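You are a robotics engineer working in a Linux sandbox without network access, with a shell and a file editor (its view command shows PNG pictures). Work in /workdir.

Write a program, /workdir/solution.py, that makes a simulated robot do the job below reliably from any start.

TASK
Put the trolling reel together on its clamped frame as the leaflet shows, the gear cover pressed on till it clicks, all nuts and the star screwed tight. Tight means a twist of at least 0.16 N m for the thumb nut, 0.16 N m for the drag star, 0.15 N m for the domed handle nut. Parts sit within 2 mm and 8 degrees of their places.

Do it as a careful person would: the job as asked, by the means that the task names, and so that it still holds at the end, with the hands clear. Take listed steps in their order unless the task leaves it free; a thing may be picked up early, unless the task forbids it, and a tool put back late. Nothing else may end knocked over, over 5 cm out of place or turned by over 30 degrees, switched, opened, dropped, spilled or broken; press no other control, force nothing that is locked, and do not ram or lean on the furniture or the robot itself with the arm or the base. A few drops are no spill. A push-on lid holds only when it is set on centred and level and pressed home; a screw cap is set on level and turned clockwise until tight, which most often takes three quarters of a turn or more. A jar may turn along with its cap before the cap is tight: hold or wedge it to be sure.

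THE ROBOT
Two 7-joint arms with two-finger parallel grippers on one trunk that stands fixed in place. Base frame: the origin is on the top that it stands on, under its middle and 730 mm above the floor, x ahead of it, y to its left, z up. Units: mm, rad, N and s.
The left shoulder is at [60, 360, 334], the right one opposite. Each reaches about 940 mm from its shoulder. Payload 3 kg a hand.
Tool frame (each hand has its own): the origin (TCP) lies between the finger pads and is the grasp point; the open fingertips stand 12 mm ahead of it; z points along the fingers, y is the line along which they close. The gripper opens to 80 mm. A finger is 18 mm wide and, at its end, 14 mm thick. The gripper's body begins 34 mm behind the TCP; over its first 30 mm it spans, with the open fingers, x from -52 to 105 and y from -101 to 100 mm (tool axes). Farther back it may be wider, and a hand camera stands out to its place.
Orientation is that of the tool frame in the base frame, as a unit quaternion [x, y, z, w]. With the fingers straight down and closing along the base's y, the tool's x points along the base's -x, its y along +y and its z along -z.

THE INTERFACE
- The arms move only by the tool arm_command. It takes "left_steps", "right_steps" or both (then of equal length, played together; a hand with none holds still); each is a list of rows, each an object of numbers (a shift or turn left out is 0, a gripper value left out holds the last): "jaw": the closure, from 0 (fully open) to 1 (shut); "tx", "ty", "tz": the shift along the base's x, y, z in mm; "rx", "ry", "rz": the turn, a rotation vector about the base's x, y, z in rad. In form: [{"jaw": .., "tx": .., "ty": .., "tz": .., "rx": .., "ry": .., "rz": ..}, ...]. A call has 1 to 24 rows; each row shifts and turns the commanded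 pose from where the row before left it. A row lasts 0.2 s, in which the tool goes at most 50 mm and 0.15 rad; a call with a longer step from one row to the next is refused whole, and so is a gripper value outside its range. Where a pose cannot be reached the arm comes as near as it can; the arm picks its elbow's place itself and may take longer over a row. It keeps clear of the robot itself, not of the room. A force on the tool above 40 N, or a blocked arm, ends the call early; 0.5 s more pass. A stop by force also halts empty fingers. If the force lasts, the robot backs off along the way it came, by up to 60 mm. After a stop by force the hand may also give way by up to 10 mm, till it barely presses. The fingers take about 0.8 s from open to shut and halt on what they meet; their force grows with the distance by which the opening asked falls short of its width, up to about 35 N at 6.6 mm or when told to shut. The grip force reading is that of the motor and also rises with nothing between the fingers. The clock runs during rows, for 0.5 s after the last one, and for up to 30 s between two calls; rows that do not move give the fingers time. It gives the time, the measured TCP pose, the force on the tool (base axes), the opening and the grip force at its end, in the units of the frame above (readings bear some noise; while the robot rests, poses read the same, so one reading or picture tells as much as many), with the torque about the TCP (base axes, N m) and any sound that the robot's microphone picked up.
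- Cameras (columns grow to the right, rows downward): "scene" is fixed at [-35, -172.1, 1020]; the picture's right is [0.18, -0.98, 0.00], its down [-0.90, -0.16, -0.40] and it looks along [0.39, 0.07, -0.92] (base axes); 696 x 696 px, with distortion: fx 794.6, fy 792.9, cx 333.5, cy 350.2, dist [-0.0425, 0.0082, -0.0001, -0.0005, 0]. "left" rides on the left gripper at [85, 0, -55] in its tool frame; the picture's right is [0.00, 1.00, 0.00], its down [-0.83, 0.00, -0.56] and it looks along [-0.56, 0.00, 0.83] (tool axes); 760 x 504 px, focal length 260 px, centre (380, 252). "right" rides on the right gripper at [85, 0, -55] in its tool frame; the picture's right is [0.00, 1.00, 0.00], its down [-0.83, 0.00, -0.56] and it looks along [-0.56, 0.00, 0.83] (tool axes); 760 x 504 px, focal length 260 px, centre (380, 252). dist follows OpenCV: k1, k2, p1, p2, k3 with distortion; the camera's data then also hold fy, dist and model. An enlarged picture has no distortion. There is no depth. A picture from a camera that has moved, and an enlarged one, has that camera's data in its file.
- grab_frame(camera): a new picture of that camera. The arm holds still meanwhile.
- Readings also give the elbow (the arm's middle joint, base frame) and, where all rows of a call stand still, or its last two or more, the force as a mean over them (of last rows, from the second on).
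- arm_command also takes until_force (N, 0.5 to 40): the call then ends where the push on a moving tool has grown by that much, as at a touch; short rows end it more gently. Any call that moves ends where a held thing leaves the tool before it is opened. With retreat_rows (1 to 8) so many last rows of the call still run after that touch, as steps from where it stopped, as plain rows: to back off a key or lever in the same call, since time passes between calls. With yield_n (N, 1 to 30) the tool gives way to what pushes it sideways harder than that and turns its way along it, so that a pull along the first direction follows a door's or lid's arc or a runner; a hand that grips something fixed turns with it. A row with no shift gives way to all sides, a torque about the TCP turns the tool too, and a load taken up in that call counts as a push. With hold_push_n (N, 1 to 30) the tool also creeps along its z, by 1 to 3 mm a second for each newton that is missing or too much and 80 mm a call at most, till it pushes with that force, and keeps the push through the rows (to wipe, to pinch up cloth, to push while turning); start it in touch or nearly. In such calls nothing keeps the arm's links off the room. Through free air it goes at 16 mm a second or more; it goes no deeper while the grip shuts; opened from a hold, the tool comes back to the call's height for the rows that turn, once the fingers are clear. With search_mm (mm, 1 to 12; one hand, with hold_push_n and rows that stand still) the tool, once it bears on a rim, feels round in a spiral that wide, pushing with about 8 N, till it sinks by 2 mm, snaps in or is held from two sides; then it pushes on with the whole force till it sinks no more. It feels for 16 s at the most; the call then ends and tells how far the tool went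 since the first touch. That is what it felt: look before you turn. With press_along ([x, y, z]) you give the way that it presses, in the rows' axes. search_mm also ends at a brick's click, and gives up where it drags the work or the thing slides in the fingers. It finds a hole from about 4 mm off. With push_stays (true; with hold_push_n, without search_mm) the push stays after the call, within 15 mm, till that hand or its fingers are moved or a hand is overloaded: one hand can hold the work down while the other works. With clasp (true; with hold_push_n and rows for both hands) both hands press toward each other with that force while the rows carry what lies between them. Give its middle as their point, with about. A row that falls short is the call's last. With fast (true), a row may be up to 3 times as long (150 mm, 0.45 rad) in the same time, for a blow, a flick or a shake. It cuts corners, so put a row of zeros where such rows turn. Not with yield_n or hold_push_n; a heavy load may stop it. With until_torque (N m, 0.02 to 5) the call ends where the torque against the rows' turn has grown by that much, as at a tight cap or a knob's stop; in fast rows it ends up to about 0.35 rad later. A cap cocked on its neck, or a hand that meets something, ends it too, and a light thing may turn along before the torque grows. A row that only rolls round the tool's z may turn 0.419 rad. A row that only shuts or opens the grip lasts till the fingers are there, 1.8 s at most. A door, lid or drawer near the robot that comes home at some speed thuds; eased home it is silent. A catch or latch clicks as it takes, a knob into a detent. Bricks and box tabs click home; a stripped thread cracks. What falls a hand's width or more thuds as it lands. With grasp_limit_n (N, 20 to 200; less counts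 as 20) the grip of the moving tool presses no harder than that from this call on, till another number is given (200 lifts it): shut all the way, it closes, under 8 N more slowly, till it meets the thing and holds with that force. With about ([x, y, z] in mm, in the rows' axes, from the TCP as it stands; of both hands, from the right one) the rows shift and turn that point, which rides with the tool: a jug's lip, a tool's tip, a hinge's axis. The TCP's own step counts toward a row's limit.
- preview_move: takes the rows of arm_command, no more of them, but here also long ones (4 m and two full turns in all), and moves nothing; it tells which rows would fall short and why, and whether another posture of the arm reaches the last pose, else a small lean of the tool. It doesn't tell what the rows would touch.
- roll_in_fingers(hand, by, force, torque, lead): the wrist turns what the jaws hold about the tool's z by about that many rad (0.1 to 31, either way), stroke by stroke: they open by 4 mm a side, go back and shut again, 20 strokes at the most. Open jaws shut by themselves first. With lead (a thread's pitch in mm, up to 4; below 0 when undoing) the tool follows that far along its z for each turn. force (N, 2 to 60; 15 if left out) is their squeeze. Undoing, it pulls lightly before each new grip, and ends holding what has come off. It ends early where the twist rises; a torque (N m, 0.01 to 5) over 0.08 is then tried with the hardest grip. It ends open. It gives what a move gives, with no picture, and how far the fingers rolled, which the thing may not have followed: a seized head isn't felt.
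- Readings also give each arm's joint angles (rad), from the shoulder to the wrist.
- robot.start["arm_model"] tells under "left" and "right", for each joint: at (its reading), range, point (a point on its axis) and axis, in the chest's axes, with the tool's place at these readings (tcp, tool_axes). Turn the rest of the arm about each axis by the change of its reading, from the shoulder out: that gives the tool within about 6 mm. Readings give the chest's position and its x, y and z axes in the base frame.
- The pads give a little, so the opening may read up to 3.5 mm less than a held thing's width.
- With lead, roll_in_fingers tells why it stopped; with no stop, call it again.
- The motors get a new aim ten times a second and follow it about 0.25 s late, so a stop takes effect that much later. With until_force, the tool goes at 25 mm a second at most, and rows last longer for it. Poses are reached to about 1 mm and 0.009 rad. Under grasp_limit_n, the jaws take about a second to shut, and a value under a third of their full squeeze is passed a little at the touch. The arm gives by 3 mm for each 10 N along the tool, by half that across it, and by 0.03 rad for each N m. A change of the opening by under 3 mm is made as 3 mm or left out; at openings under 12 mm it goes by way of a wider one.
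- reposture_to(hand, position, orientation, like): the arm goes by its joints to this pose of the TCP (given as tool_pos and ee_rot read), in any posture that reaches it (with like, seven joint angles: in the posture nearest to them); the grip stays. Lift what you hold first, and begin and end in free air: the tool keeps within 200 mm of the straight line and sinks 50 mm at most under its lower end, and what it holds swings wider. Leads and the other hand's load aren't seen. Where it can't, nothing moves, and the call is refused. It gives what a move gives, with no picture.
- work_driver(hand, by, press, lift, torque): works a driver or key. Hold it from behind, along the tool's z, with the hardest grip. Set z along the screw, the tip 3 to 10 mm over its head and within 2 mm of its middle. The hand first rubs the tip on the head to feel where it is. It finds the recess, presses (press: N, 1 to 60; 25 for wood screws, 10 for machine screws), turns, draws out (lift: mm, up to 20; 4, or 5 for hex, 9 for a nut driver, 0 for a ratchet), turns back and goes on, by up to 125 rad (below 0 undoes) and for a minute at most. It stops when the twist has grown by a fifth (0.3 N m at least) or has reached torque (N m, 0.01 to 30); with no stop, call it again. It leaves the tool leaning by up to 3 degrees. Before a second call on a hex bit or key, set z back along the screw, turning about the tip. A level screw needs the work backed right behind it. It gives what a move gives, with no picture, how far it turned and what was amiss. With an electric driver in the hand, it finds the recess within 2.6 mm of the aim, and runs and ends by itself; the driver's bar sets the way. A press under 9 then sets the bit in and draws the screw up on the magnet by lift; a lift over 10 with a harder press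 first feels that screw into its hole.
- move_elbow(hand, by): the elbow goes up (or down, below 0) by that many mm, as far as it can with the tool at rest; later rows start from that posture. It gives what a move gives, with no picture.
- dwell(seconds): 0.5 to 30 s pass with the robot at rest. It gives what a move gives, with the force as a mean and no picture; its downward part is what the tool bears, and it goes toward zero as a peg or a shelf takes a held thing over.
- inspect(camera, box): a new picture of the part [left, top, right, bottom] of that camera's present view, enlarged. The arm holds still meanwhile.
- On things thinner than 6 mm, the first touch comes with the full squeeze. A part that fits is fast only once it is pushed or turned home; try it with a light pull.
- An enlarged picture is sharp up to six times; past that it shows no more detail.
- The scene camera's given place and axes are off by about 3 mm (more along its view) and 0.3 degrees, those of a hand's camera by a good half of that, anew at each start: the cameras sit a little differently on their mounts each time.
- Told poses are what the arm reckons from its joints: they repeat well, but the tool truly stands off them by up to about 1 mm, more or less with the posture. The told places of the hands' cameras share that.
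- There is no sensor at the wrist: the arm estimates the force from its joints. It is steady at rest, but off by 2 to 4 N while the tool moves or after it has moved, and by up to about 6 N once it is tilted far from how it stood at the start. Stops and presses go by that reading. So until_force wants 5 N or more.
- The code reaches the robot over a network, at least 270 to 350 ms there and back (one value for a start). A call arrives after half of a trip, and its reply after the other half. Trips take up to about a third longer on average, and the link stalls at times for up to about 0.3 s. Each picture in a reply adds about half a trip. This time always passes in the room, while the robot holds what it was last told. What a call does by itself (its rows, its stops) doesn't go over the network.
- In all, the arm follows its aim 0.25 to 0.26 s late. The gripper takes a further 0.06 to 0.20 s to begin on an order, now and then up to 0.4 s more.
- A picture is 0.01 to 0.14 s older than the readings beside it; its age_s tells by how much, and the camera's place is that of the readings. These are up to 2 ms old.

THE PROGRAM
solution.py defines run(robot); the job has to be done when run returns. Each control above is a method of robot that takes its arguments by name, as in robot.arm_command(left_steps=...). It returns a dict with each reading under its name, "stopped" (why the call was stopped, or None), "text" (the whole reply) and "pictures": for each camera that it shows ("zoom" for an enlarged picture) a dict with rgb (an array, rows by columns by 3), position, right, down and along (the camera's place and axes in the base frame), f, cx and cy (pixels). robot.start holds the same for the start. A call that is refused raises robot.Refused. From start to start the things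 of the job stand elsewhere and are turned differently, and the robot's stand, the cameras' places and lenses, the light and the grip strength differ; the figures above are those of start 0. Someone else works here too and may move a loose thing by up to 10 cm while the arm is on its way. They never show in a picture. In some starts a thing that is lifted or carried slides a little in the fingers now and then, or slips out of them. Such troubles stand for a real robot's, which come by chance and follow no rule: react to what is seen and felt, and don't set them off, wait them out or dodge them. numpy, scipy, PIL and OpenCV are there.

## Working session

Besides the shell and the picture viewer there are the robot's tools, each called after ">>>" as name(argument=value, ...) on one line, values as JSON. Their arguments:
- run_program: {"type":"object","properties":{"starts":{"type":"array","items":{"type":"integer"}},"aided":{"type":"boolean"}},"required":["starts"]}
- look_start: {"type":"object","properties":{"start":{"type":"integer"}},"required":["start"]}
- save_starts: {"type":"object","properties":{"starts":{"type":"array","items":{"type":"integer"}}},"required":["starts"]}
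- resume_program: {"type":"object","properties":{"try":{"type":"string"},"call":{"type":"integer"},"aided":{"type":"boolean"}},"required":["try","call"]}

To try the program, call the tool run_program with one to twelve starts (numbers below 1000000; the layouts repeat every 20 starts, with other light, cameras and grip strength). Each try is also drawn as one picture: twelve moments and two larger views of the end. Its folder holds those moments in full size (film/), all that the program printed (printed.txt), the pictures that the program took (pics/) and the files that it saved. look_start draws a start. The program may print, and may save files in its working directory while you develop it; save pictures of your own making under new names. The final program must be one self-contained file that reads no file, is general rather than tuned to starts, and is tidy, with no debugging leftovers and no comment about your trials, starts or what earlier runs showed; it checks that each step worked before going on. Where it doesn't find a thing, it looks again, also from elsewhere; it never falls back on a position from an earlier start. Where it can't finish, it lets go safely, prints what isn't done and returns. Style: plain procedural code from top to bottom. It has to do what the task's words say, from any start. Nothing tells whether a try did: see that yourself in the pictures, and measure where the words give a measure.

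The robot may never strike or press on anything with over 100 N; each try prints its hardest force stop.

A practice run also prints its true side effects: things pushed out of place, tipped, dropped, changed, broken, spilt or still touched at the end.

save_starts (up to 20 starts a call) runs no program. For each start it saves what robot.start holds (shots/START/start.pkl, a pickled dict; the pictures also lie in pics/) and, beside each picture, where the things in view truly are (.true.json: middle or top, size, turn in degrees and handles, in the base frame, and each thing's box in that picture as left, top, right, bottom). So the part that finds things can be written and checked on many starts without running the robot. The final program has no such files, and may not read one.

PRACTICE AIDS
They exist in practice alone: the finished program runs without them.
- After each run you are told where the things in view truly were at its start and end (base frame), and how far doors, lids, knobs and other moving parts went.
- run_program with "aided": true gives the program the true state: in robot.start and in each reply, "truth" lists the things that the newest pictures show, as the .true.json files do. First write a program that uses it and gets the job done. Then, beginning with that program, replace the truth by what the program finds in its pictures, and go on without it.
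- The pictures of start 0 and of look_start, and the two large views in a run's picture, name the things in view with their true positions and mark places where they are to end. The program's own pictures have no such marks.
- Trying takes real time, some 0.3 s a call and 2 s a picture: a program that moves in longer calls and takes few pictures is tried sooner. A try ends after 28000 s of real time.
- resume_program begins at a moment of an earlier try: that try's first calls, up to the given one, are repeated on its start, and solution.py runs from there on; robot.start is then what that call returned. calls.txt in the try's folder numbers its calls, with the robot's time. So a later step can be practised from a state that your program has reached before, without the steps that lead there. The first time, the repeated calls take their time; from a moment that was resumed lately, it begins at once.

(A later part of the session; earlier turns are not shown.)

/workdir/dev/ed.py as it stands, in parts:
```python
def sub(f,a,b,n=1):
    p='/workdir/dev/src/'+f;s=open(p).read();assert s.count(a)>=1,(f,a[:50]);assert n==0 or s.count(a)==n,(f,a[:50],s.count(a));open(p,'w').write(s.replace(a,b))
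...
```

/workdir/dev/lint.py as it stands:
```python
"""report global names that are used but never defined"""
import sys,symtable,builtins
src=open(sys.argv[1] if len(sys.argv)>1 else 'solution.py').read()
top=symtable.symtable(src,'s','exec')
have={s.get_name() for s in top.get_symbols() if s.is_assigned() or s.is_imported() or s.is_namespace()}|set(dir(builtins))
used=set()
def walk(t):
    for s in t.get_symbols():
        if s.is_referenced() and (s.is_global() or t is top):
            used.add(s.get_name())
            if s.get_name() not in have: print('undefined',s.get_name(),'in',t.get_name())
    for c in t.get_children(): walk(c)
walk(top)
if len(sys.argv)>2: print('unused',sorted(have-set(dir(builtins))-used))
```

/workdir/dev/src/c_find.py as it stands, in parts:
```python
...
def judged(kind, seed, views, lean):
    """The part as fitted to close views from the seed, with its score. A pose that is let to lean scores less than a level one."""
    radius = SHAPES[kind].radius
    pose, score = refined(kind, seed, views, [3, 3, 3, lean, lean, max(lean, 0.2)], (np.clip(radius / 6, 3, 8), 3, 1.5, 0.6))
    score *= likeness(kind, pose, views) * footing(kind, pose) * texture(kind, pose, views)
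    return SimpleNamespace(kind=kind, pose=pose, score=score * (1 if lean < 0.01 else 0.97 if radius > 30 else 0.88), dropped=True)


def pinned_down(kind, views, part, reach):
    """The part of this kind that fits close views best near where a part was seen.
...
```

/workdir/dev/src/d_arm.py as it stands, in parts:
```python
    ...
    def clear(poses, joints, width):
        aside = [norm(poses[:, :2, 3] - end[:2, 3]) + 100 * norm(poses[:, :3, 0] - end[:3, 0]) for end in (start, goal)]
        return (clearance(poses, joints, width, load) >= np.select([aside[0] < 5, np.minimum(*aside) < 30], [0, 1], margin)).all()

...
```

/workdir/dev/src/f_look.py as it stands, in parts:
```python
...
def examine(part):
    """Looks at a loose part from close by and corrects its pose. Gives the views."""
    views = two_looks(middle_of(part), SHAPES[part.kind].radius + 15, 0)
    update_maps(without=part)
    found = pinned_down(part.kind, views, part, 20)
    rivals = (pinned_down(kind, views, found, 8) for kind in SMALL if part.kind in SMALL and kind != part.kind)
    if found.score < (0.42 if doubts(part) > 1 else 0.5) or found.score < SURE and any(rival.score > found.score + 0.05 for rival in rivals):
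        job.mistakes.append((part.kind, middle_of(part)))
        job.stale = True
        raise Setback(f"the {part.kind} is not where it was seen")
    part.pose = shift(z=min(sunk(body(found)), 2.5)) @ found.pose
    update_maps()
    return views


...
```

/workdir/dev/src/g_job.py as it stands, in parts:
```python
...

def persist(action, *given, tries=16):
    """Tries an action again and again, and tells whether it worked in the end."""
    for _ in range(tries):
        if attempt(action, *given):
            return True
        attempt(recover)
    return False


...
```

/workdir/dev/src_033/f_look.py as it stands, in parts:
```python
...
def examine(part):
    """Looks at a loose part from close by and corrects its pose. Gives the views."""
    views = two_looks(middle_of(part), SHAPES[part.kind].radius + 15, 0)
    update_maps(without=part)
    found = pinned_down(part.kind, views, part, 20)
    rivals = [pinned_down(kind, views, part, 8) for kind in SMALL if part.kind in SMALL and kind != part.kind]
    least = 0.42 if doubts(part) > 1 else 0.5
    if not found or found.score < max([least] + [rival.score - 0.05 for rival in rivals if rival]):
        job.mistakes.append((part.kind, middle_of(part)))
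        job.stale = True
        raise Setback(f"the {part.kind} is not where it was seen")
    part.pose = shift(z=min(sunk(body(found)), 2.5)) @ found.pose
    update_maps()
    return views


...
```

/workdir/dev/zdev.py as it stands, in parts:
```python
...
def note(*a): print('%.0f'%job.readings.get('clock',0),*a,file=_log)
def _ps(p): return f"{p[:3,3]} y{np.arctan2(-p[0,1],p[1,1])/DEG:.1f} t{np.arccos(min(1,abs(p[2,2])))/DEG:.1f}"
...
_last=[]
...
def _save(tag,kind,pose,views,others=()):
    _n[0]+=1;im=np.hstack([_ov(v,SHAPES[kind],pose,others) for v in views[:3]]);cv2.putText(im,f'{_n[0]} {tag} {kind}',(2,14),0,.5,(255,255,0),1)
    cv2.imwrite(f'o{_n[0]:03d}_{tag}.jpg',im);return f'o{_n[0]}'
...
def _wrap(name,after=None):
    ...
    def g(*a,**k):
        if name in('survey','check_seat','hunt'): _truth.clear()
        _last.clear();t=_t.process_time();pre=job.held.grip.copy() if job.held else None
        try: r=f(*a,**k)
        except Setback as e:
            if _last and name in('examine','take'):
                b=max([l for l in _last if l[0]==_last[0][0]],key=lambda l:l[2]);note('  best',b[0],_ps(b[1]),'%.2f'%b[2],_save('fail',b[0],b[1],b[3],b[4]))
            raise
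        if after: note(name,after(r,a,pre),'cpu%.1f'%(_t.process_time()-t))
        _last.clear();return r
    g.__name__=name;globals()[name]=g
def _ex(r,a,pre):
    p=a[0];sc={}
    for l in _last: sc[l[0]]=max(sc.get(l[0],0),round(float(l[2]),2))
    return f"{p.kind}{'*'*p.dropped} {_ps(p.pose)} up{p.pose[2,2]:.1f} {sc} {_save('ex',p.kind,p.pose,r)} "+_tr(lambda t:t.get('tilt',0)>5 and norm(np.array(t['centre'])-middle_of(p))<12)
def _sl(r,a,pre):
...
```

```bash
cd /workdir/dev; export OMP_NUM_THREADS=1; cat > /tmp/e.py <<'E'
from ed import *
sub('c_find.py',', dropped=True)',')')
sub('f_look.py','pinned_down(kind, views, found, 8)','pinned_down(kind, views, part, 8)')
sub('g_job.py','tries=16','tries=20')
E
PYTHONPATH=. python3 /tmp/e.py; sed -i 's/^def _ex(r,a,pre):/def _ex(r,a,pre):\n    _sc=[round(float(x),2) for x in _pd];_pd.clear()/; s/up{p.pose\[2,2\]:.1f} {sc}/up{p.pose[2,2]:.1f} {_sc}/' zdev.py; python3 - <<'E'
s=open('/workdir/dev/zdev.py').read()
s=s.replace("def _ex(r,a,pre):","_pd=[];_pin=pinned_down\ndef pinned_down(*a):\n    r=_pin(*a);_pd.append(r.score);_pf.append(r);return r\n_pf=[]\ndef _ex(r,a,pre):")
s=s.replace("""            if _last and name in('examine','take'):""","""            if name=='examine' and _pd:
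                q=_pf[-len(_pd)];note('  best',q.kind,_ps(q.pose),np.round(_pd,2).tolist(),_save('fail',q.kind,q.pose,_last[-1][3]));_pd.clear()
            elif _last and name in('take',):""")
open('/workdir/dev/zdev.py','w').write(s)
E
./build.sh; cp -r src src_035; python3 - <<'E'
import sys;sys.path.insert(0,'/workdir');import solution
E
cat mock.py | head -20
```

```text
"""kinematic stand-in for the robot: rows are followed exactly"""
import pickle,json,numpy as np,importlib.util,sys,glob
from scipy.spatial.transform import Rotation as Rot
def module(path='/workdir/solution.py'):
    sp=importlib.util.spec_from_file_location('sol',path);m=importlib.util.module_from_spec(sp);sp.loader.exec_module(m);return m
def truth(n):
    T={}
    for f in glob.glob(f'/workdir/shots/{n}/pics/*.true.json'):
        d=json.load(open(f)); d=d if isinstance(d,list) else d.get('things',d)
        for t in d: T[(t['name'],tuple(t['centre']))]=t
    return list(T.values())
class Mock:
    class Refused(Exception): pass
    def __init__(s,n,m):
        s.start=pickle.load(open(f'/workdir/shots/{n}/start.pkl','rb'));s.start['truth']=truth(n);s.r=dict(s.start);s.m=m;s.calls=0
    def arm_command(s,**k):
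        r=s.r=dict(s.r);s.calls+=1
        for h in('left','right'):
            rows=k.get(h+'_steps')
            if not rows: continue
```

```bash
cd /workdir && ls && ls dev/src && wc -l solution.py && cat dev/build.sh
```

```text
dev
pics
runs
shots
solution.py
start0
v
a_head.py
b_shapes.py
b_smap.py
c_find.py
c_fit.py
d_arm.py
e_plan.py
f_look.py
g_job.py
1934 solution.py
#!/bin/bash
# build.sh [extra files]: dev build;  build.sh final
cd /workdir
if [ "$1" = final ]; then cat dev/src/*.py > solution.py; else cat dev/src/*.py dev/zdev.py "$@" > solution.py; fi
python3 dev/lint.py
```

>>> run_program(starts=[126,146,133,138,136,129,130,131,124,125,137,134], aided=true)

```text
start 126: the program ran to its end; ended at 4680 s after 2039 calls; force stops 0; side effects: none; picture: runs/035_start126/film.png
truly, at the start (base frame, mm): reel pillar middle [415.0, -300.0, 36.0], turned -90.0 degrees; reel pillar middle [415.0, -235.0, 36.0], turned -90.0 degrees; reel foot middle [196.0, -369.0, 28.0], turned -169.0 degrees; wound reel spool middle [450.0, -730.0, 56.0], turned -90.0 degrees; reel head plate middle [444.0, -564.0, 43.0], turned -87.0 degrees; small pinion middle [233.0, -492.0, 7.0], turned 178.0 degrees; main gear middle [330.0, -747.0, 19.0], turned -90.0 degrees; black drag washer middle [350.0, -300.0, 19.0], turned -90.0 degrees; steel washer middle [262.0, -238.0, 9.0], turned -96.0 degrees; white spacer sleeve middle [149.0, -638.0, 8.0], turned -161.0 degrees; reel handle middle [232.0, -769.0, 23.0], turned 134.0 degrees; thumb nut middle [238.0, -299.0, 15.0], turned -28.0 degrees; thumb nut middle [459.0, -259.0, 15.0], turned -43.0 degrees; thumb nut middle [496.0, -166.0, 7.0], turned -173.0 degrees; gear cover middle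 [107.0, -528.0, 12.0], turned 82.0 degrees; drag star middle [330.0, -660.0, 19.0], turned -90.0 degrees
truly, at the end (base frame, mm): reel pillar middle [348.0, -375.0, 58.0], turned -66.0 degrees; reel foot middle [283.0, -425.0, 58.0], turned -90.0 degrees; wound reel spool middle [340.0, -425.0, 67.0], turned -45.0 degrees; reel head plate middle [340.0, -425.0, 121.0], turned -90.0 degrees; reel handle middle [370.0, -425.0, 156.0], turned -90.0 degrees; thumb nut middle [349.0, -375.0, 101.0], turned 19.0 degrees; thumb nut middle [349.0, -475.0, 101.0], turned -28.0 degrees; thumb nut middle [289.0, -425.0, 101.0], turned -168.0 degrees; gear cover middle [362.0, -427.0, 107.0], turned -83.0 degrees; drag star middle [370.0, -425.0, 133.0], turned -34.0 degrees; domed handle nut middle [332.0, -404.0, 103.0], turned 152.0 degrees
Setback: the hand was stopped: stopped in row 13 (right hand): the held thing left the tool; the commanded pose is now the measured one.
Setback: the main gear is not in the hand as it should be.
Setback: the pinion does not go on.
Setback: the hand was stopped: stopped in row 6 (right hand): the held thing left the tool; the commanded pose is now the measured one.
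Setback: the domed nut is not where it was seen.
Setback: the domed nut is not where it was seen.
Setback: the hand cannot get at the domed nut.
Setback: the domed nut is not where it was seen.
Setback: the hand cannot get at the domed nut.
Setback: the domed nut is not where it was seen.
Setback: the hand cannot get at the domed nut.
Setback: the domed nut is not where it was seen.
Setback: the hand cannot get at the domed nut.
Setback: the domed nut is not where it was seen.
Setback: the hand cannot get at the domed nut.
Setback: the domed nut is not where it was seen.
Setback: the domed nut is not where it was seen.
Setback: the domed nut is not where it was seen.
Setback: the domed nut is not where it was seen.
Setback: the domed nut is not where it was seen.
Setback: the domed nut is not where it was seen.
Setback: the domed nut is not where it was seen.
Setback: the domed nut is not where it was seen.
Setback: the domed nut is not where it was seen.
Not done: domed nut

start 146: the program ran to its end; ended at 2958 s after 1264 calls; force stops 1, the hardest at 40 N; side effects: none; picture: runs/035_start146/film.png
truly, at the start (base frame, mm): reel pillar middle [415.0, -300.0, 36.0], turned -90.0 degrees; reel pillar middle [415.0, -235.0, 36.0], turned -90.0 degrees; reel foot middle [196.0, -369.0, 28.0], turned -169.0 degrees; wound reel spool middle [450.0, -730.0, 56.0], turned -90.0 degrees; reel head plate middle [444.0, -564.0, 43.0], turned -87.0 degrees; small pinion middle [233.0, -492.0, 7.0], turned 178.0 degrees; main gear middle [330.0, -747.0, 19.0], turned -90.0 degrees; black drag washer middle [350.0, -300.0, 19.0], turned -90.0 degrees; steel washer middle [262.0, -238.0, 9.0], turned -96.0 degrees; white spacer sleeve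 middle [149.0, -638.0, 8.0], turned -161.0 degrees; reel handle middle [232.0, -769.0, 23.0], turned 134.0 degrees; thumb nut middle [238.0, -299.0, 15.0], turned -28.0 degrees; thumb nut middle [459.0, -259.0, 15.0], turned -43.0 degrees; thumb nut middle [496.0, -166.0, 7.0], turned -173.0 degrees; gear cover middle [107.0, -528.0, 12.0], turned 82.0 degrees; drag star middle [330.0, -660.0, 19.0], turned -90.0 degrees
truly, at the end (base frame, mm): reel pillar middle [349.0, -374.0, 58.0], turned -101.0 degrees; reel foot middle [284.0, -425.0, 58.0], turned -91.0 degrees; wound reel spool middle [340.0, -425.0, 67.0], turned -39.0 degrees; reel head plate middle [340.0, -425.0, 121.0], turned -90.0 degrees; reel handle middle [370.0, -425.0, 156.0], turned -91.0 degrees; thumb nut middle [289.0, -425.0, 101.0], turned 23.0 degrees; thumb nut middle [349.0, -375.0, 101.0], turned 50.0 degrees; thumb nut middle [349.0, -475.0, 101.0], turned -129.0 degrees; gear cover middle [362.0, -425.0, 106.0], turned -91.0 degrees; drag star middle [370.0, -425.0, 133.0], turned -53.0 degrees; domed handle nut middle [370.0, -425.0, 155.0], turned 54.0 degrees
Setback: the steel washer is not in the hand as it should be.
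The reel is put together.

start 133: the program ran to its end; ended at 2516 s after 1171 calls; force stops 0; side effects: none; picture: runs/035_start133/film.png
truly, at the start (base frame, mm): reel pillar middle [415.0, -100.0, 36.0], turned -90.0 degrees; reel pillar middle [415.0, -35.0, 36.0], turned -90.0 degrees; reel foot middle [140.0, -41.0, 28.0], turned 137.0 degrees; wound reel spool middle [223.0, -393.0, 54.0], turned 77.0 degrees; reel head plate middle [445.0, -393.0, 43.0], turned -90.0 degrees; small pinion middle [200.0, -283.0, 7.0], turned 0.0 degrees; main gear middle [330.0, -547.0, 19.0], turned -90.0 degrees; black drag washer middle [350.0, -100.0, 19.0], turned -90.0 degrees; steel washer middle [268.0, -88.0, 9.0], turned -70.0 degrees; white spacer sleeve middle [414.0, -548.0, 16.0], turned 1.0 degrees; reel handle middle [188.0, -483.0, 22.0], turned -173.0 degrees; thumb nut middle [483.0, -162.0, 7.0], turned 142.0 degrees; thumb nut middle [558.0, 0.0, 7.0], turned 49.0 degrees; thumb nut middle [502.0, 26.0, 7.0], turned 117.0 degrees; gear cover middle [334.0, -350.0, 20.0], turned -14.0 degrees; drag star middle [330.0, -460.0, 19.0], turned -90.0 degrees
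truly, at the end (base frame, mm): reel pillar middle [349.0, -174.0, 58.0], turned -68.0 degrees; reel pillar middle [348.0, -275.0, 58.0], turned -132.0 degrees; reel foot middle [284.0, -225.0, 58.0], turned -90.0 degrees; reel head plate middle [340.0, -225.0, 121.0], turned -90.0 degrees; main gear middle [371.0, -225.0, 101.0], turned -81.0 degrees; black drag washer middle [371.0, -225.0, 107.0], turned -91.0 degrees; white spacer sleeve middle [370.0, -226.0, 119.0], turned -14.0 degrees; reel handle middle [370.0, -225.0, 156.0], turned -92.0 degrees; thumb nut middle [289.0, -225.0, 101.0], turned 112.0 degrees; thumb nut middle [349.0, -275.0, 101.0], turned 8.0 degrees; thumb nut middle [349.0, -175.0, 101.0], turned 83.0 degrees; gear cover middle [362.0, -225.0, 106.0], turned -90.0 degrees; drag star middle [370.0, -225.0, 133.0], turned -71.0 degrees; domed handle nut middle [370.0, -225.0, 155.0], turned 84.0 degrees
Setback: the hand cannot reach its goal.
Setback: there is no clear way for the hand.
The reel is put together.

start 138: the program ran to its end; ended at 2270 s after 1053 calls; force stops 1, the hardest at 40 N; side effects: none; picture: runs/035_start138/film.png
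truly, at the start (base frame, mm): reel pillar middle [415.0, 100.0, 36.0], turned -90.0 degrees; reel pillar middle [415.0, 165.0, 36.0], turned -90.0 degrees; reel foot middle [382.0, 252.0, 28.0], turned -11.0 degrees; wound reel spool middle [419.0, -317.0, 54.0], turned -89.0 degrees; reel head plate middle [437.0, -191.0, 43.0], turned -90.0 degrees; small pinion middle [97.0, 36.0, 7.0], turned 65.0 degrees; main gear middle [330.0, -347.0, 19.0], turned -90.0 degrees; black drag washer middle [350.0, 100.0, 19.0], turned -90.0 degrees; steel washer middle [289.0, 137.0, 9.0], turned -118.0 degrees; white spacer sleeve middle [202.0, -197.0, 16.0], turned -29.0 degrees; reel handle middle [220.0, -107.0, 23.0], turned -57.0 degrees; thumb nut middle [205.0, -4.0, 7.0], turned 32.0 degrees; thumb nut middle [153.0, 186.0, 7.0], turned 175.0 degrees; thumb nut middle [479.0, 21.0, 7.0], turned -129.0 degrees; gear cover middle [467.0, -50.0, 12.0], turned -84.0 degrees; drag star middle [330.0, -260.0, 19.0], turned -90.0 degrees
truly, at the end (base frame, mm): reel foot middle [284.0, -25.0, 58.0], turned -90.0 degrees; wound reel spool middle [340.0, -25.0, 67.0], turned -74.0 degrees; reel head plate middle [340.0, -26.0, 121.0], turned -90.0 degrees; reel handle middle [370.0, -26.0, 156.0], turned -91.0 degrees; thumb nut middle [349.0, 25.0, 101.0], turned 4.0 degrees; thumb nut middle [289.0, -25.0, 101.0], turned 144.0 degrees; thumb nut middle [349.0, -75.0, 101.0], turned -142.0 degrees; gear cover middle [362.0, -26.0, 106.0], turned -86.0 degrees; drag star middle [370.0, -26.0, 133.0], turned -81.0 degrees; domed handle nut middle [370.0, -26.0, 155.0], turned 56.0 degrees; wire brush middle [370.0, -620.0, 170.0], turned -88.0 degrees
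Setback: the domed nut was not found.
The reel is put together.

start 136: the program ran to its end; ended at 2455 s after 1086 calls; force stops 0; side effects: none; picture: runs/035_start136/film.png
truly, at the start (base frame, mm): reel pillar middle [415.0, 100.0, 36.0], turned -90.0 degrees; reel pillar middle [415.0, 165.0, 36.0], turned -90.0 degrees; reel foot middle [280.0, 143.0, 36.0], turned -96.0 degrees; wound reel spool middle [450.0, -330.0, 56.0], turned -90.0 degrees; reel head plate middle [437.0, -210.0, 43.0], turned -90.0 degrees; small pinion middle [316.0, 212.0, 7.0], turned 22.0 degrees; main gear middle [330.0, -347.0, 19.0], turned -90.0 degrees; black drag washer middle [350.0, 100.0, 19.0], turned -90.0 degrees; steel washer middle [350.0, 165.0, 18.0], turned -90.0 degrees; white spacer sleeve middle [348.0, -115.0, 15.0], turned -178.0 degrees; reel handle middle [219.0, -246.0, 23.0], turned -25.0 degrees; thumb nut middle [293.0, 272.0, 15.0], turned 159.0 degrees; thumb nut middle [460.0, -64.0, 7.0], turned 64.0 degrees; thumb nut middle [100.0, 13.0, 7.0], turned -7.0 degrees; gear cover middle [167.0, 13.0, 12.0], turned -17.0 degrees; drag star middle [330.0, -260.0, 19.0], turned -90.0 degrees
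truly, at the end (base frame, mm): reel pillar middle [349.0, 25.0, 58.0], turned -76.0 degrees; reel pillar middle [349.0, -75.0, 58.0], turned -129.0 degrees; reel foot middle [284.0, -25.0, 58.0], turned -90.0 degrees; wound reel spool middle [340.0, -25.0, 67.0], turned -15.0 degrees; reel head plate middle [340.0, -25.0, 121.0], turned -90.0 degrees; reel handle middle [370.0, -25.0, 156.0], turned -90.0 degrees; thumb nut middle [349.0, 25.0, 101.0], turned 143.0 degrees; thumb nut middle [289.0, -25.0, 101.0], turned 38.0 degrees; thumb nut middle [349.0, -75.0, 101.0], turned 134.0 degrees; gear cover middle [362.0, -25.0, 106.0], turned -88.0 degrees; drag star middle [370.0, -25.0, 133.0], turned -11.0 degrees; domed handle nut middle [370.0, -25.0, 155.0], turned -41.0 degrees; wire brush middle [370.0, -620.0, 170.0], turned -88.0 degrees
Setback: the hand cannot reach its goal.
Setback: the hand was stopped: stopped in row 6 (left hand): the held thing left the tool; the commanded pose is now the measured one.
The reel is put together.

start 129: the program ran to its end; ended at 2222 s after 1002 calls; force stops 0; side effects: none; picture: runs/035_start129/film.png
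truly, at the start (base frame, mm): reel pillar middle [415.0, 100.0, 36.0], turned -90.0 degrees; reel pillar middle [415.0, 165.0, 36.0], turned -90.0 degrees; reel foot middle [476.0, -88.0, 28.0], turned -26.0 degrees; wound reel spool middle [450.0, -330.0, 56.0], turned -90.0 degrees; reel head plate middle [445.0, -193.0, 43.0], turned -90.0 degrees; small pinion middle [322.0, 226.0, 7.0], turned 22.0 degrees; main gear middle [330.0, -347.0, 19.0], turned -90.0 degrees; black drag washer middle [350.0, 100.0, 19.0], turned -90.0 degrees; steel washer middle [350.0, 165.0, 18.0], turned -90.0 degrees; white spacer sleeve middle [319.0, -190.0, 16.0], turned -12.0 degrees; reel handle middle [228.0, -157.0, 31.0], turned -102.0 degrees; thumb nut middle [379.0, 251.0, 11.0], turned -1.0 degrees; thumb nut middle [492.0, 11.0, 7.0], turned 159.0 degrees; thumb nut middle [118.0, -127.0, 7.0], turned 32.0 degrees; gear cover middle [162.0, -46.0, 12.0], turned -69.0 degrees; drag star middle [330.0, -260.0, 19.0], turned -90.0 degrees
truly, at the end (base frame, mm): reel pillar middle [349.0, 26.0, 58.0], turned -96.0 degrees; reel pillar middle [349.0, -75.0, 58.0], turned -148.0 degrees; reel foot middle [284.0, -25.0, 58.0], turned -90.0 degrees; wound reel spool middle [340.0, -25.0, 67.0], turned -89.0 degrees; reel head plate middle [340.0, -26.0, 121.0], turned -90.0 degrees; small pinion middle [340.0, -25.0, 101.0], turned -42.0 degrees; main gear middle [370.0, -26.0, 101.0], turned 10.0 degrees; black drag washer middle [370.0, -26.0, 107.0], turned -150.0 degrees; steel washer middle [370.0, -26.0, 110.0], turned -150.0 degrees; white spacer sleeve middle [370.0, -26.0, 119.0], turned 16.0 degrees; reel handle middle [370.0, -25.0, 156.0], turned -91.0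 degrees; thumb nut middle [349.0, -75.0, 101.0], turned 143.0 degrees; thumb nut middle [289.0, -25.0, 101.0], turned 5.0 degrees; thumb nut middle [349.0, 25.0, 101.0], turned 63.0 degrees; gear cover middle [362.0, -26.0, 106.0], turned -90.0 degrees; drag star middle [370.0, -26.0, 133.0], turned -95.0 degrees
The reel is put together.

start 130: the program ran to its end; ended at 3268 s after 1379 calls; force stops 0; side effects: none; picture: runs/035_start130/film.png
truly, at the start (base frame, mm): reel pillar middle [415.0, -300.0, 36.0], turned -90.0 degrees; reel pillar middle [415.0, -235.0, 36.0], turned -90.0 degrees; reel foot middle [480.0, -459.0, 28.0], turned 79.0 degrees; wound reel spool middle [450.0, -730.0, 56.0], turned -90.0 degrees; reel head plate middle [449.0, -595.0, 43.0], turned -91.0 degrees; small pinion middle [266.0, -211.0, 15.0], turned -151.0 degrees; main gear middle [330.0, -747.0, 19.0], turned -90.0 degrees; black drag washer middle [350.0, -300.0, 19.0], turned -90.0 degrees; steel washer middle [287.0, -260.0, 9.0], turned -117.0 degrees; white spacer sleeve middle [269.0, -692.0, 16.0], turned -157.0 degrees; reel handle middle [282.0, -600.0, 17.0], turned 82.0 degrees; thumb nut middle [130.0, -482.0, 7.0], turned 142.0 degrees; thumb nut middle [176.0, -448.0, 7.0], turned -106.0 degrees; gear cover middle [98.0, -645.0, 12.0], turned 140.0 degrees; drag star middle [331.0, -659.0, 19.0], turned -90.0 degrees; domed handle nut middle [234.0, -745.0, 17.0], turned -92.0 degrees
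truly, at the end (base frame, mm): reel pillar middle [348.0, -475.0, 58.0], turned -156.0 degrees; reel foot middle [284.0, -425.0, 58.0], turned -90.0 degrees; wound reel spool middle [340.0, -425.0, 67.0], turned -42.0 degrees; reel head plate middle [340.0, -425.0, 121.0], turned -90.0 degrees; white spacer sleeve middle [370.0, -424.0, 119.0], turned -90.0 degrees; reel handle middle [370.0, -425.0, 156.0], turned -93.0 degrees; thumb nut middle [289.0, -425.0, 101.0], turned 104.0 degrees; thumb nut middle [349.0, -375.0, 101.0], turned -44.0 degrees; thumb nut middle [349.0, -475.0, 101.0], turned -69.0 degrees; gear cover middle [362.0, -425.0, 106.0], turned -90.0 degrees; drag star middle [370.0, -425.0, 133.0], turned -66.0 degrees; domed handle nut middle [370.0, -425.0, 155.0], turned -115.0 degrees
Setback: there is no clear way for the hand.
Setback: there is no clear way for the hand.
Setback: there is no clear way for the hand.
Setback: the pinion does not go on.
Setback: the hand cannot reach its goal.
The reel is put together.

start 131: the program ran to its end; ended at 2226 s after 1142 calls; force stops 3, the hardest at 40 N; side effects: none; picture: runs/035_start131/film.png
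truly, at the start (base frame, mm): reel pillar middle [415.0, 100.0, 36.0], turned -90.0 degrees; reel pillar middle [415.0, 165.0, 36.0], turned -90.0 degrees; reel foot middle [484.0, 237.0, 11.0], turned 11.0 degrees; wound reel spool middle [435.0, -357.0, 54.0], turned -93.0 degrees; reel head plate middle [438.0, -212.0, 43.0], turned -93.0 degrees; small pinion middle [473.0, 147.0, 15.0], turned 66.0 degrees; main gear middle [330.0, -347.0, 19.0], turned -90.0 degrees; black drag washer middle [350.0, 100.0, 19.0], turned -90.0 degrees; steel washer middle [288.0, 153.0, 9.0], turned -53.0 degrees; white spacer sleeve middle [221.0, -8.0, 8.0], turned 28.0 degrees; reel handle middle [152.0, -107.0, 15.0], turned 5.0 degrees; thumb nut middle [262.0, 228.0, 7.0], turned -29.0 degrees; thumb nut middle [66.0, 110.0, 7.0], turned -153.0 degrees; thumb nut middle [464.0, 98.0, 15.0], turned 93.0 degrees; gear cover middle [108.0, -27.0, 12.0], turned -109.0 degrees; drag star middle [330.0, -260.0, 19.0], turned -93.0 degrees
truly, at the end (base frame, mm): reel pillar middle [417.0, 61.0, 6.0], turned -90.0 degrees; reel pillar middle [349.0, 25.0, 58.0], turned -84.0 degrees; reel foot middle [284.0, -25.0, 58.0], turned 90.0 degrees; wound reel spool middle [435.0, -357.0, 54.0], turned -93.0 degrees; reel head plate middle [438.0, -212.0, 43.0], turned -93.0 degrees; small pinion middle [473.0, 147.0, 15.0], turned 66.0 degrees; main gear middle [330.0, -347.0, 19.0], turned -90.0 degrees; black drag washer middle [350.0, 100.0, 19.0], turned -90.0 degrees; steel washer middle [288.0, 153.0, 9.0], turned -53.0 degrees; white spacer sleeve middle [221.0, -8.0, 8.0], turned 28.0 degrees; reel handle middle [152.0, -107.0, 15.0], turned 5.0 degrees; thumb nut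 middle [262.0, 228.0, 7.0], turned -29.0 degrees; thumb nut middle [66.0, 110.0, 7.0], turned -153.0 degrees; thumb nut middle [491.0, 111.0, 15.0], turned 92.0 degrees; gear cover middle [108.0, -27.0, 12.0], turned -109.0 degrees; drag star middle [330.0, -260.0, 19.0], turned -93.0 degrees
Setback: the hand was stopped: stopped in row 4 (left hand): the held thing left the tool; the commanded pose is now the measured one.
Setback: the pillar is not where it was seen.
Setback: the pillar did not come with the hand.
Setback: the pillar did not come with the hand.
Setback: the pillar is not where it was seen.
Setback: the pillar did not come with the hand.
Setback: the pillar did not come with the hand.
Setback: the pillar is not where it was seen.
Setback: the pillar is not where it was seen.
Setback: the pillar is not where it was seen.
Setback: the pillar is not where it was seen.
Setback: the pillar is not where it was seen.
Setback: the pillar is not where it was seen.
Setback: the pillar is not where it was seen.
Setback: the pillar is not where it was seen.
Setback: the pillar is not where it was seen.
Setback: the pillar is not where it was seen.
Setback: the pillar is not where it was seen.
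Setback: the pillar is not where it was seen.
Setback: the pillar is not where it was seen.
Setback: the pillar is not where it was seen.
Setback: the pillar is not where it was seen.
Not done: pillar, spool, head plate, thumb nut, thumb nut, thumb nut, main gear, pinion, black washer, steel washer, sleeve, cover, star, handle, domed nut

start 124: the program ran to its end; ended at 2480 s after 1110 calls; force stops 0; side effects: none; picture: runs/035_start124/film.png
truly, at the start (base frame, mm): reel pillar middle [415.0, 100.0, 36.0], turned -90.0 degrees; reel pillar middle [415.0, 165.0, 36.0], turned -90.0 degrees; reel foot middle [496.0, 223.0, 28.0], turned 19.0 degrees; wound reel spool middle [450.0, -330.0, 56.0], turned -90.0 degrees; reel head plate middle [449.0, -187.0, 43.0], turned -88.0 degrees; small pinion middle [472.0, 74.0, 15.0], turned -116.0 degrees; main gear middle [330.0, -347.0, 19.0], turned -90.0 degrees; black drag washer middle [350.0, 100.0, 19.0], turned -90.0 degrees; steel washer middle [244.0, 103.0, 9.0], turned -90.0 degrees; white spacer sleeve middle [343.0, -202.0, 16.0], turned 174.0 degrees; reel handle middle [230.0, 4.0, 15.0], turned 86.0 degrees; thumb nut middle [240.0, -107.0, 7.0], turned -99.0 degrees; thumb nut middle [288.0, 161.0, 15.0], turned 179.0 degrees; thumb nut middle [110.0, -37.0, 7.0], turned -87.0 degrees; gear cover middle [325.0, -142.0, 20.0], turned 77.0 degrees; drag star middle [330.0, -260.0, 19.0], turned -90.0 degrees
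truly, at the end (base frame, mm): reel pillar middle [348.0, 25.0, 58.0], turned -78.0 degrees; reel pillar middle [348.0, -75.0, 58.0], turned -113.0 degrees; reel foot middle [284.0, -25.0, 58.0], turned -90.0 degrees; wound reel spool middle [340.0, -25.0, 67.0], turned -54.0 degrees; reel head plate middle [340.0, -25.0, 121.0], turned -90.0 degrees; small pinion middle [340.0, -25.0, 101.0], turned -110.0 degrees; white spacer sleeve middle [370.0, -24.0, 119.0], turned -138.0 degrees; reel handle middle [369.0, -24.0, 156.0], turned -91.0 degrees; thumb nut middle [349.0, 25.0, 101.0], turned -121.0 degrees; thumb nut middle [349.0, -75.0, 101.0], turned 147.0 degrees; thumb nut middle [289.0, -25.0, 101.0], turned -88.0 degrees; gear cover middle [362.0, -24.0, 106.0], turned -90.0 degrees; drag star middle [370.0, -24.0, 133.0], turned -34.0 degrees; domed handle nut middle [370.0, -24.0, 155.0], turned 161.0 degrees; wire brush middle [370.0, -620.0, 170.0], turned -88.0 degrees
Setback: the star is not in the hand as it should be.
Setback: the domed nut is not in the hand as it should be.
The reel is put together.

start 125: the program ran to its end; ended at 2136 s after 998 calls; force stops 0; side effects: none; picture: runs/035_start125/film.png
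truly, at the start (base frame, mm): reel pillar middle [415.0, 100.0, 36.0], turned -90.0 degrees; reel pillar middle [415.0, 165.0, 36.0], turned -90.0 degrees; reel foot middle [345.0, 214.0, 28.0], turned -178.0 degrees; wound reel spool middle [463.0, -356.0, 54.0], turned 14.0 degrees; reel head plate middle [448.0, -201.0, 43.0], turned -91.0 degrees; small pinion middle [187.0, -76.0, 7.0], turned -105.0 degrees; main gear middle [330.0, -347.0, 19.0], turned -90.0 degrees; black drag washer middle [350.0, 100.0, 19.0], turned -90.0 degrees; steel washer middle [350.0, 165.0, 18.0], turned -90.0 degrees; white spacer sleeve middle [100.0, -58.0, 8.0], turned -168.0 degrees; reel handle middle [170.0, 63.0, 15.0], turned -105.0 degrees; thumb nut middle [261.0, 132.0, 15.0], turned 64.0 degrees; thumb nut middle [479.0, 111.0, 15.0], turned 99.0 degrees; thumb nut middle [195.0, -35.0, 7.0], turned -79.0 degrees; gear cover middle [185.0, -199.0, 17.0], turned 169.0 degrees; drag star middle [330.0, -260.0, 19.0], turned -90.0 degrees
truly, at the end (base frame, mm): reel pillar middle [349.0, 25.0, 58.0], turned -78.0 degrees; reel pillar middle [349.0, -75.0, 58.0], turned -73.0 degrees; reel foot middle [283.0, -25.0, 58.0], turned -90.0 degrees; wound reel spool middle [340.0, -25.0, 67.0], turned 70.0 degrees; reel head plate middle [340.0, -24.0, 121.0], turned -90.0 degrees; main gear middle [370.0, -24.0, 101.0], turned -48.0 degrees; black drag washer middle [371.0, -24.0, 107.0], turned -106.0 degrees; steel washer middle [371.0, -24.0, 110.0], turned -92.0 degrees; white spacer sleeve middle [370.0, -24.0, 119.0], turned -136.0 degrees; reel handle middle [370.0, -24.0, 156.0], turned -90.0 degrees; thumb nut middle [349.0, 25.0, 101.0], turned -152.0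 degrees; thumb nut middle [349.0, -75.0, 101.0], turned 144.0 degrees; thumb nut middle [289.0, -25.0, 101.0], turned -83.0 degrees; gear cover middle [362.0, -24.0, 106.0], turned -90.0 degrees; drag star middle [370.0, -24.0, 133.0], turned -65.0 degrees; domed handle nut middle [370.0, -24.0, 155.0], turned 56.0 degrees
Setback: the hand was stopped: stopped in row 2 (right hand): the held thing left the tool; the commanded pose is now the measured one.
The reel is put together.

start 137: the program ran to its end; ended at 2161 s after 994 calls; force stops 0; side effects: none; picture: runs/035_start137/film.png
truly, at the start (base frame, mm): reel pillar middle [415.0, 100.0, 36.0], turned -90.0 degrees; reel pillar middle [415.0, 165.0, 36.0], turned -90.0 degrees; reel foot middle [406.0, 233.0, 28.0], turned 8.0 degrees; wound reel spool middle [459.0, -45.0, 45.0], turned -178.0 degrees; reel head plate middle [440.0, -224.0, 43.0], turned -93.0 degrees; small pinion middle [599.0, 161.0, 7.0], turned 152.0 degrees; main gear middle [330.0, -347.0, 19.0], turned -90.0 degrees; black drag washer middle [350.0, 100.0, 19.0], turned -90.0 degrees; steel washer middle [350.0, 165.0, 18.0], turned -90.0 degrees; white spacer sleeve middle [264.0, -293.0, 16.0], turned -179.0 degrees; reel handle middle [178.0, 63.0, 15.0], turned -26.0 degrees; thumb nut middle [514.0, 236.0, 7.0], turned 13.0 degrees; thumb nut middle [165.0, -51.0, 7.0], turned 107.0 degrees; thumb nut middle [305.0, -180.0, 15.0], turned -15.0 degrees; gear cover middle [71.0, -202.0, 12.0], turned 90.0 degrees; drag star middle [330.0, -260.0, 19.0], turned -90.0 degrees
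truly, at the end (base frame, mm): reel pillar middle [349.0, 25.0, 58.0], turned -68.0 degrees; reel pillar middle [349.0, -75.0, 58.0], turned -70.0 degrees; reel foot middle [284.0, -24.0, 58.0], turned -90.0 degrees; wound reel spool middle [340.0, -25.0, 67.0], turned -163.0 degrees; reel head plate middle [340.0, -25.0, 121.0], turned -90.0 degrees; small pinion middle [340.0, -25.0, 101.0], turned -123.0 degrees; main gear middle [370.0, -25.0, 101.0], turned -93.0 degrees; black drag washer middle [370.0, -25.0, 107.0], turned -150.0 degrees; steel washer middle [370.0, -25.0, 110.0], turned -91.0 degrees; white spacer sleeve middle [370.0, -25.0, 119.0], turned -130.0 degrees; reel handle middle [370.0, -25.0, 156.0], turned 89.0 degrees; thumb nut middle [289.0, -25.0, 101.0], turned 9.0 degrees; thumb nut middle [349.0, 25.0, 101.0], turned -109.0 degrees; thumb nut middle [349.0, -75.0, 101.0], turned -17.0 degrees; gear cover middle [362.0, -25.0, 106.0], turned -90.0 degrees; drag star middle [370.0, -25.0, 133.0], turned -81.0 degrees
The reel is put together.

start 134: the program ran to its end; ended at 3536 s after 1365 calls; force stops 0; side effects: none; picture: runs/035_start134/film.png
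truly, at the start (base frame, mm): reel pillar middle [415.0, 100.0, 36.0], turned -90.0 degrees; reel pillar middle [415.0, 165.0, 36.0], turned -90.0 degrees; reel foot middle [258.0, 141.0, 36.0], turned 32.0 degrees; wound reel spool middle [450.0, -330.0, 56.0], turned -90.0 degrees; reel head plate middle [448.0, -208.0, 43.0], turned -87.0 degrees; small pinion middle [371.0, 249.0, 7.0], turned -39.0 degrees; main gear middle [330.0, -347.0, 19.0], turned -90.0 degrees; black drag washer middle [350.0, 100.0, 19.0], turned -90.0 degrees; steel washer middle [326.0, 174.0, 9.0], turned -88.0 degrees; white spacer sleeve middle [118.0, -217.0, 8.0], turned 79.0 degrees; reel handle middle [153.0, -83.0, 15.0], turned 154.0 degrees; thumb nut middle [191.0, 36.0, 7.0], turned 165.0 degrees; thumb nut middle [472.0, 50.0, 7.0], turned 23.0 degrees; thumb nut middle [275.0, -224.0, 15.0], turned 101.0 degrees; gear cover middle [312.0, -147.0, 20.0], turned 96.0 degrees; drag star middle [330.0, -260.0, 19.0], turned -90.0 degrees
truly, at the end (base frame, mm): reel pillar middle [348.0, -75.0, 58.0], turned -77.0 degrees; reel pillar middle [348.0, 25.0, 58.0], turned -116.0 degrees; reel foot middle [284.0, -25.0, 58.0], turned -90.0 degrees; wound reel spool middle [340.0, -25.0, 67.0], turned 0.0 degrees; reel head plate middle [341.0, -25.0, 121.0], turned -90.0 degrees; white spacer sleeve middle [370.0, -24.0, 119.0], turned 155.0 degrees; reel handle middle [370.0, -25.0, 156.0], turned 88.0 degrees; thumb nut middle [289.0, -25.0, 101.0], turned 116.0 degrees; thumb nut middle [349.0, -75.0, 101.0], turned 51.0 degrees; thumb nut middle [349.0, 25.0, 101.0], turned -79.0 degrees; gear cover middle [363.0, -25.0, 106.0], turned -90.0 degrees; drag star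 middle [371.0, -25.0, 133.0], turned -20.0 degrees; domed handle nut middle [371.0, -25.0, 155.0], turned 46.0 degrees; wire brush middle [370.0, -620.0, 170.0], turned -88.0 degrees
Setback: the handle is not where it was seen.
Setback: the hand cannot reach its goal.
Setback: the hand cannot reach its goal.
Setback: the hand cannot reach its goal.
Setback: the hand cannot reach its goal.
Setback: the hand cannot reach its goal.
Setback: the hand cannot reach its goal.
Setback: the hand cannot reach its goal.
Setback: the hand cannot get at the domed nut.
Setback: the hand cannot reach its goal.
Setback: the hand cannot get at the domed nut.
Setback: the hand cannot reach its goal.
Setback: the hand cannot reach its goal.
Setback: the hand cannot reach its goal.
Setback: the hand cannot reach its goal.
The reel is put together.
```

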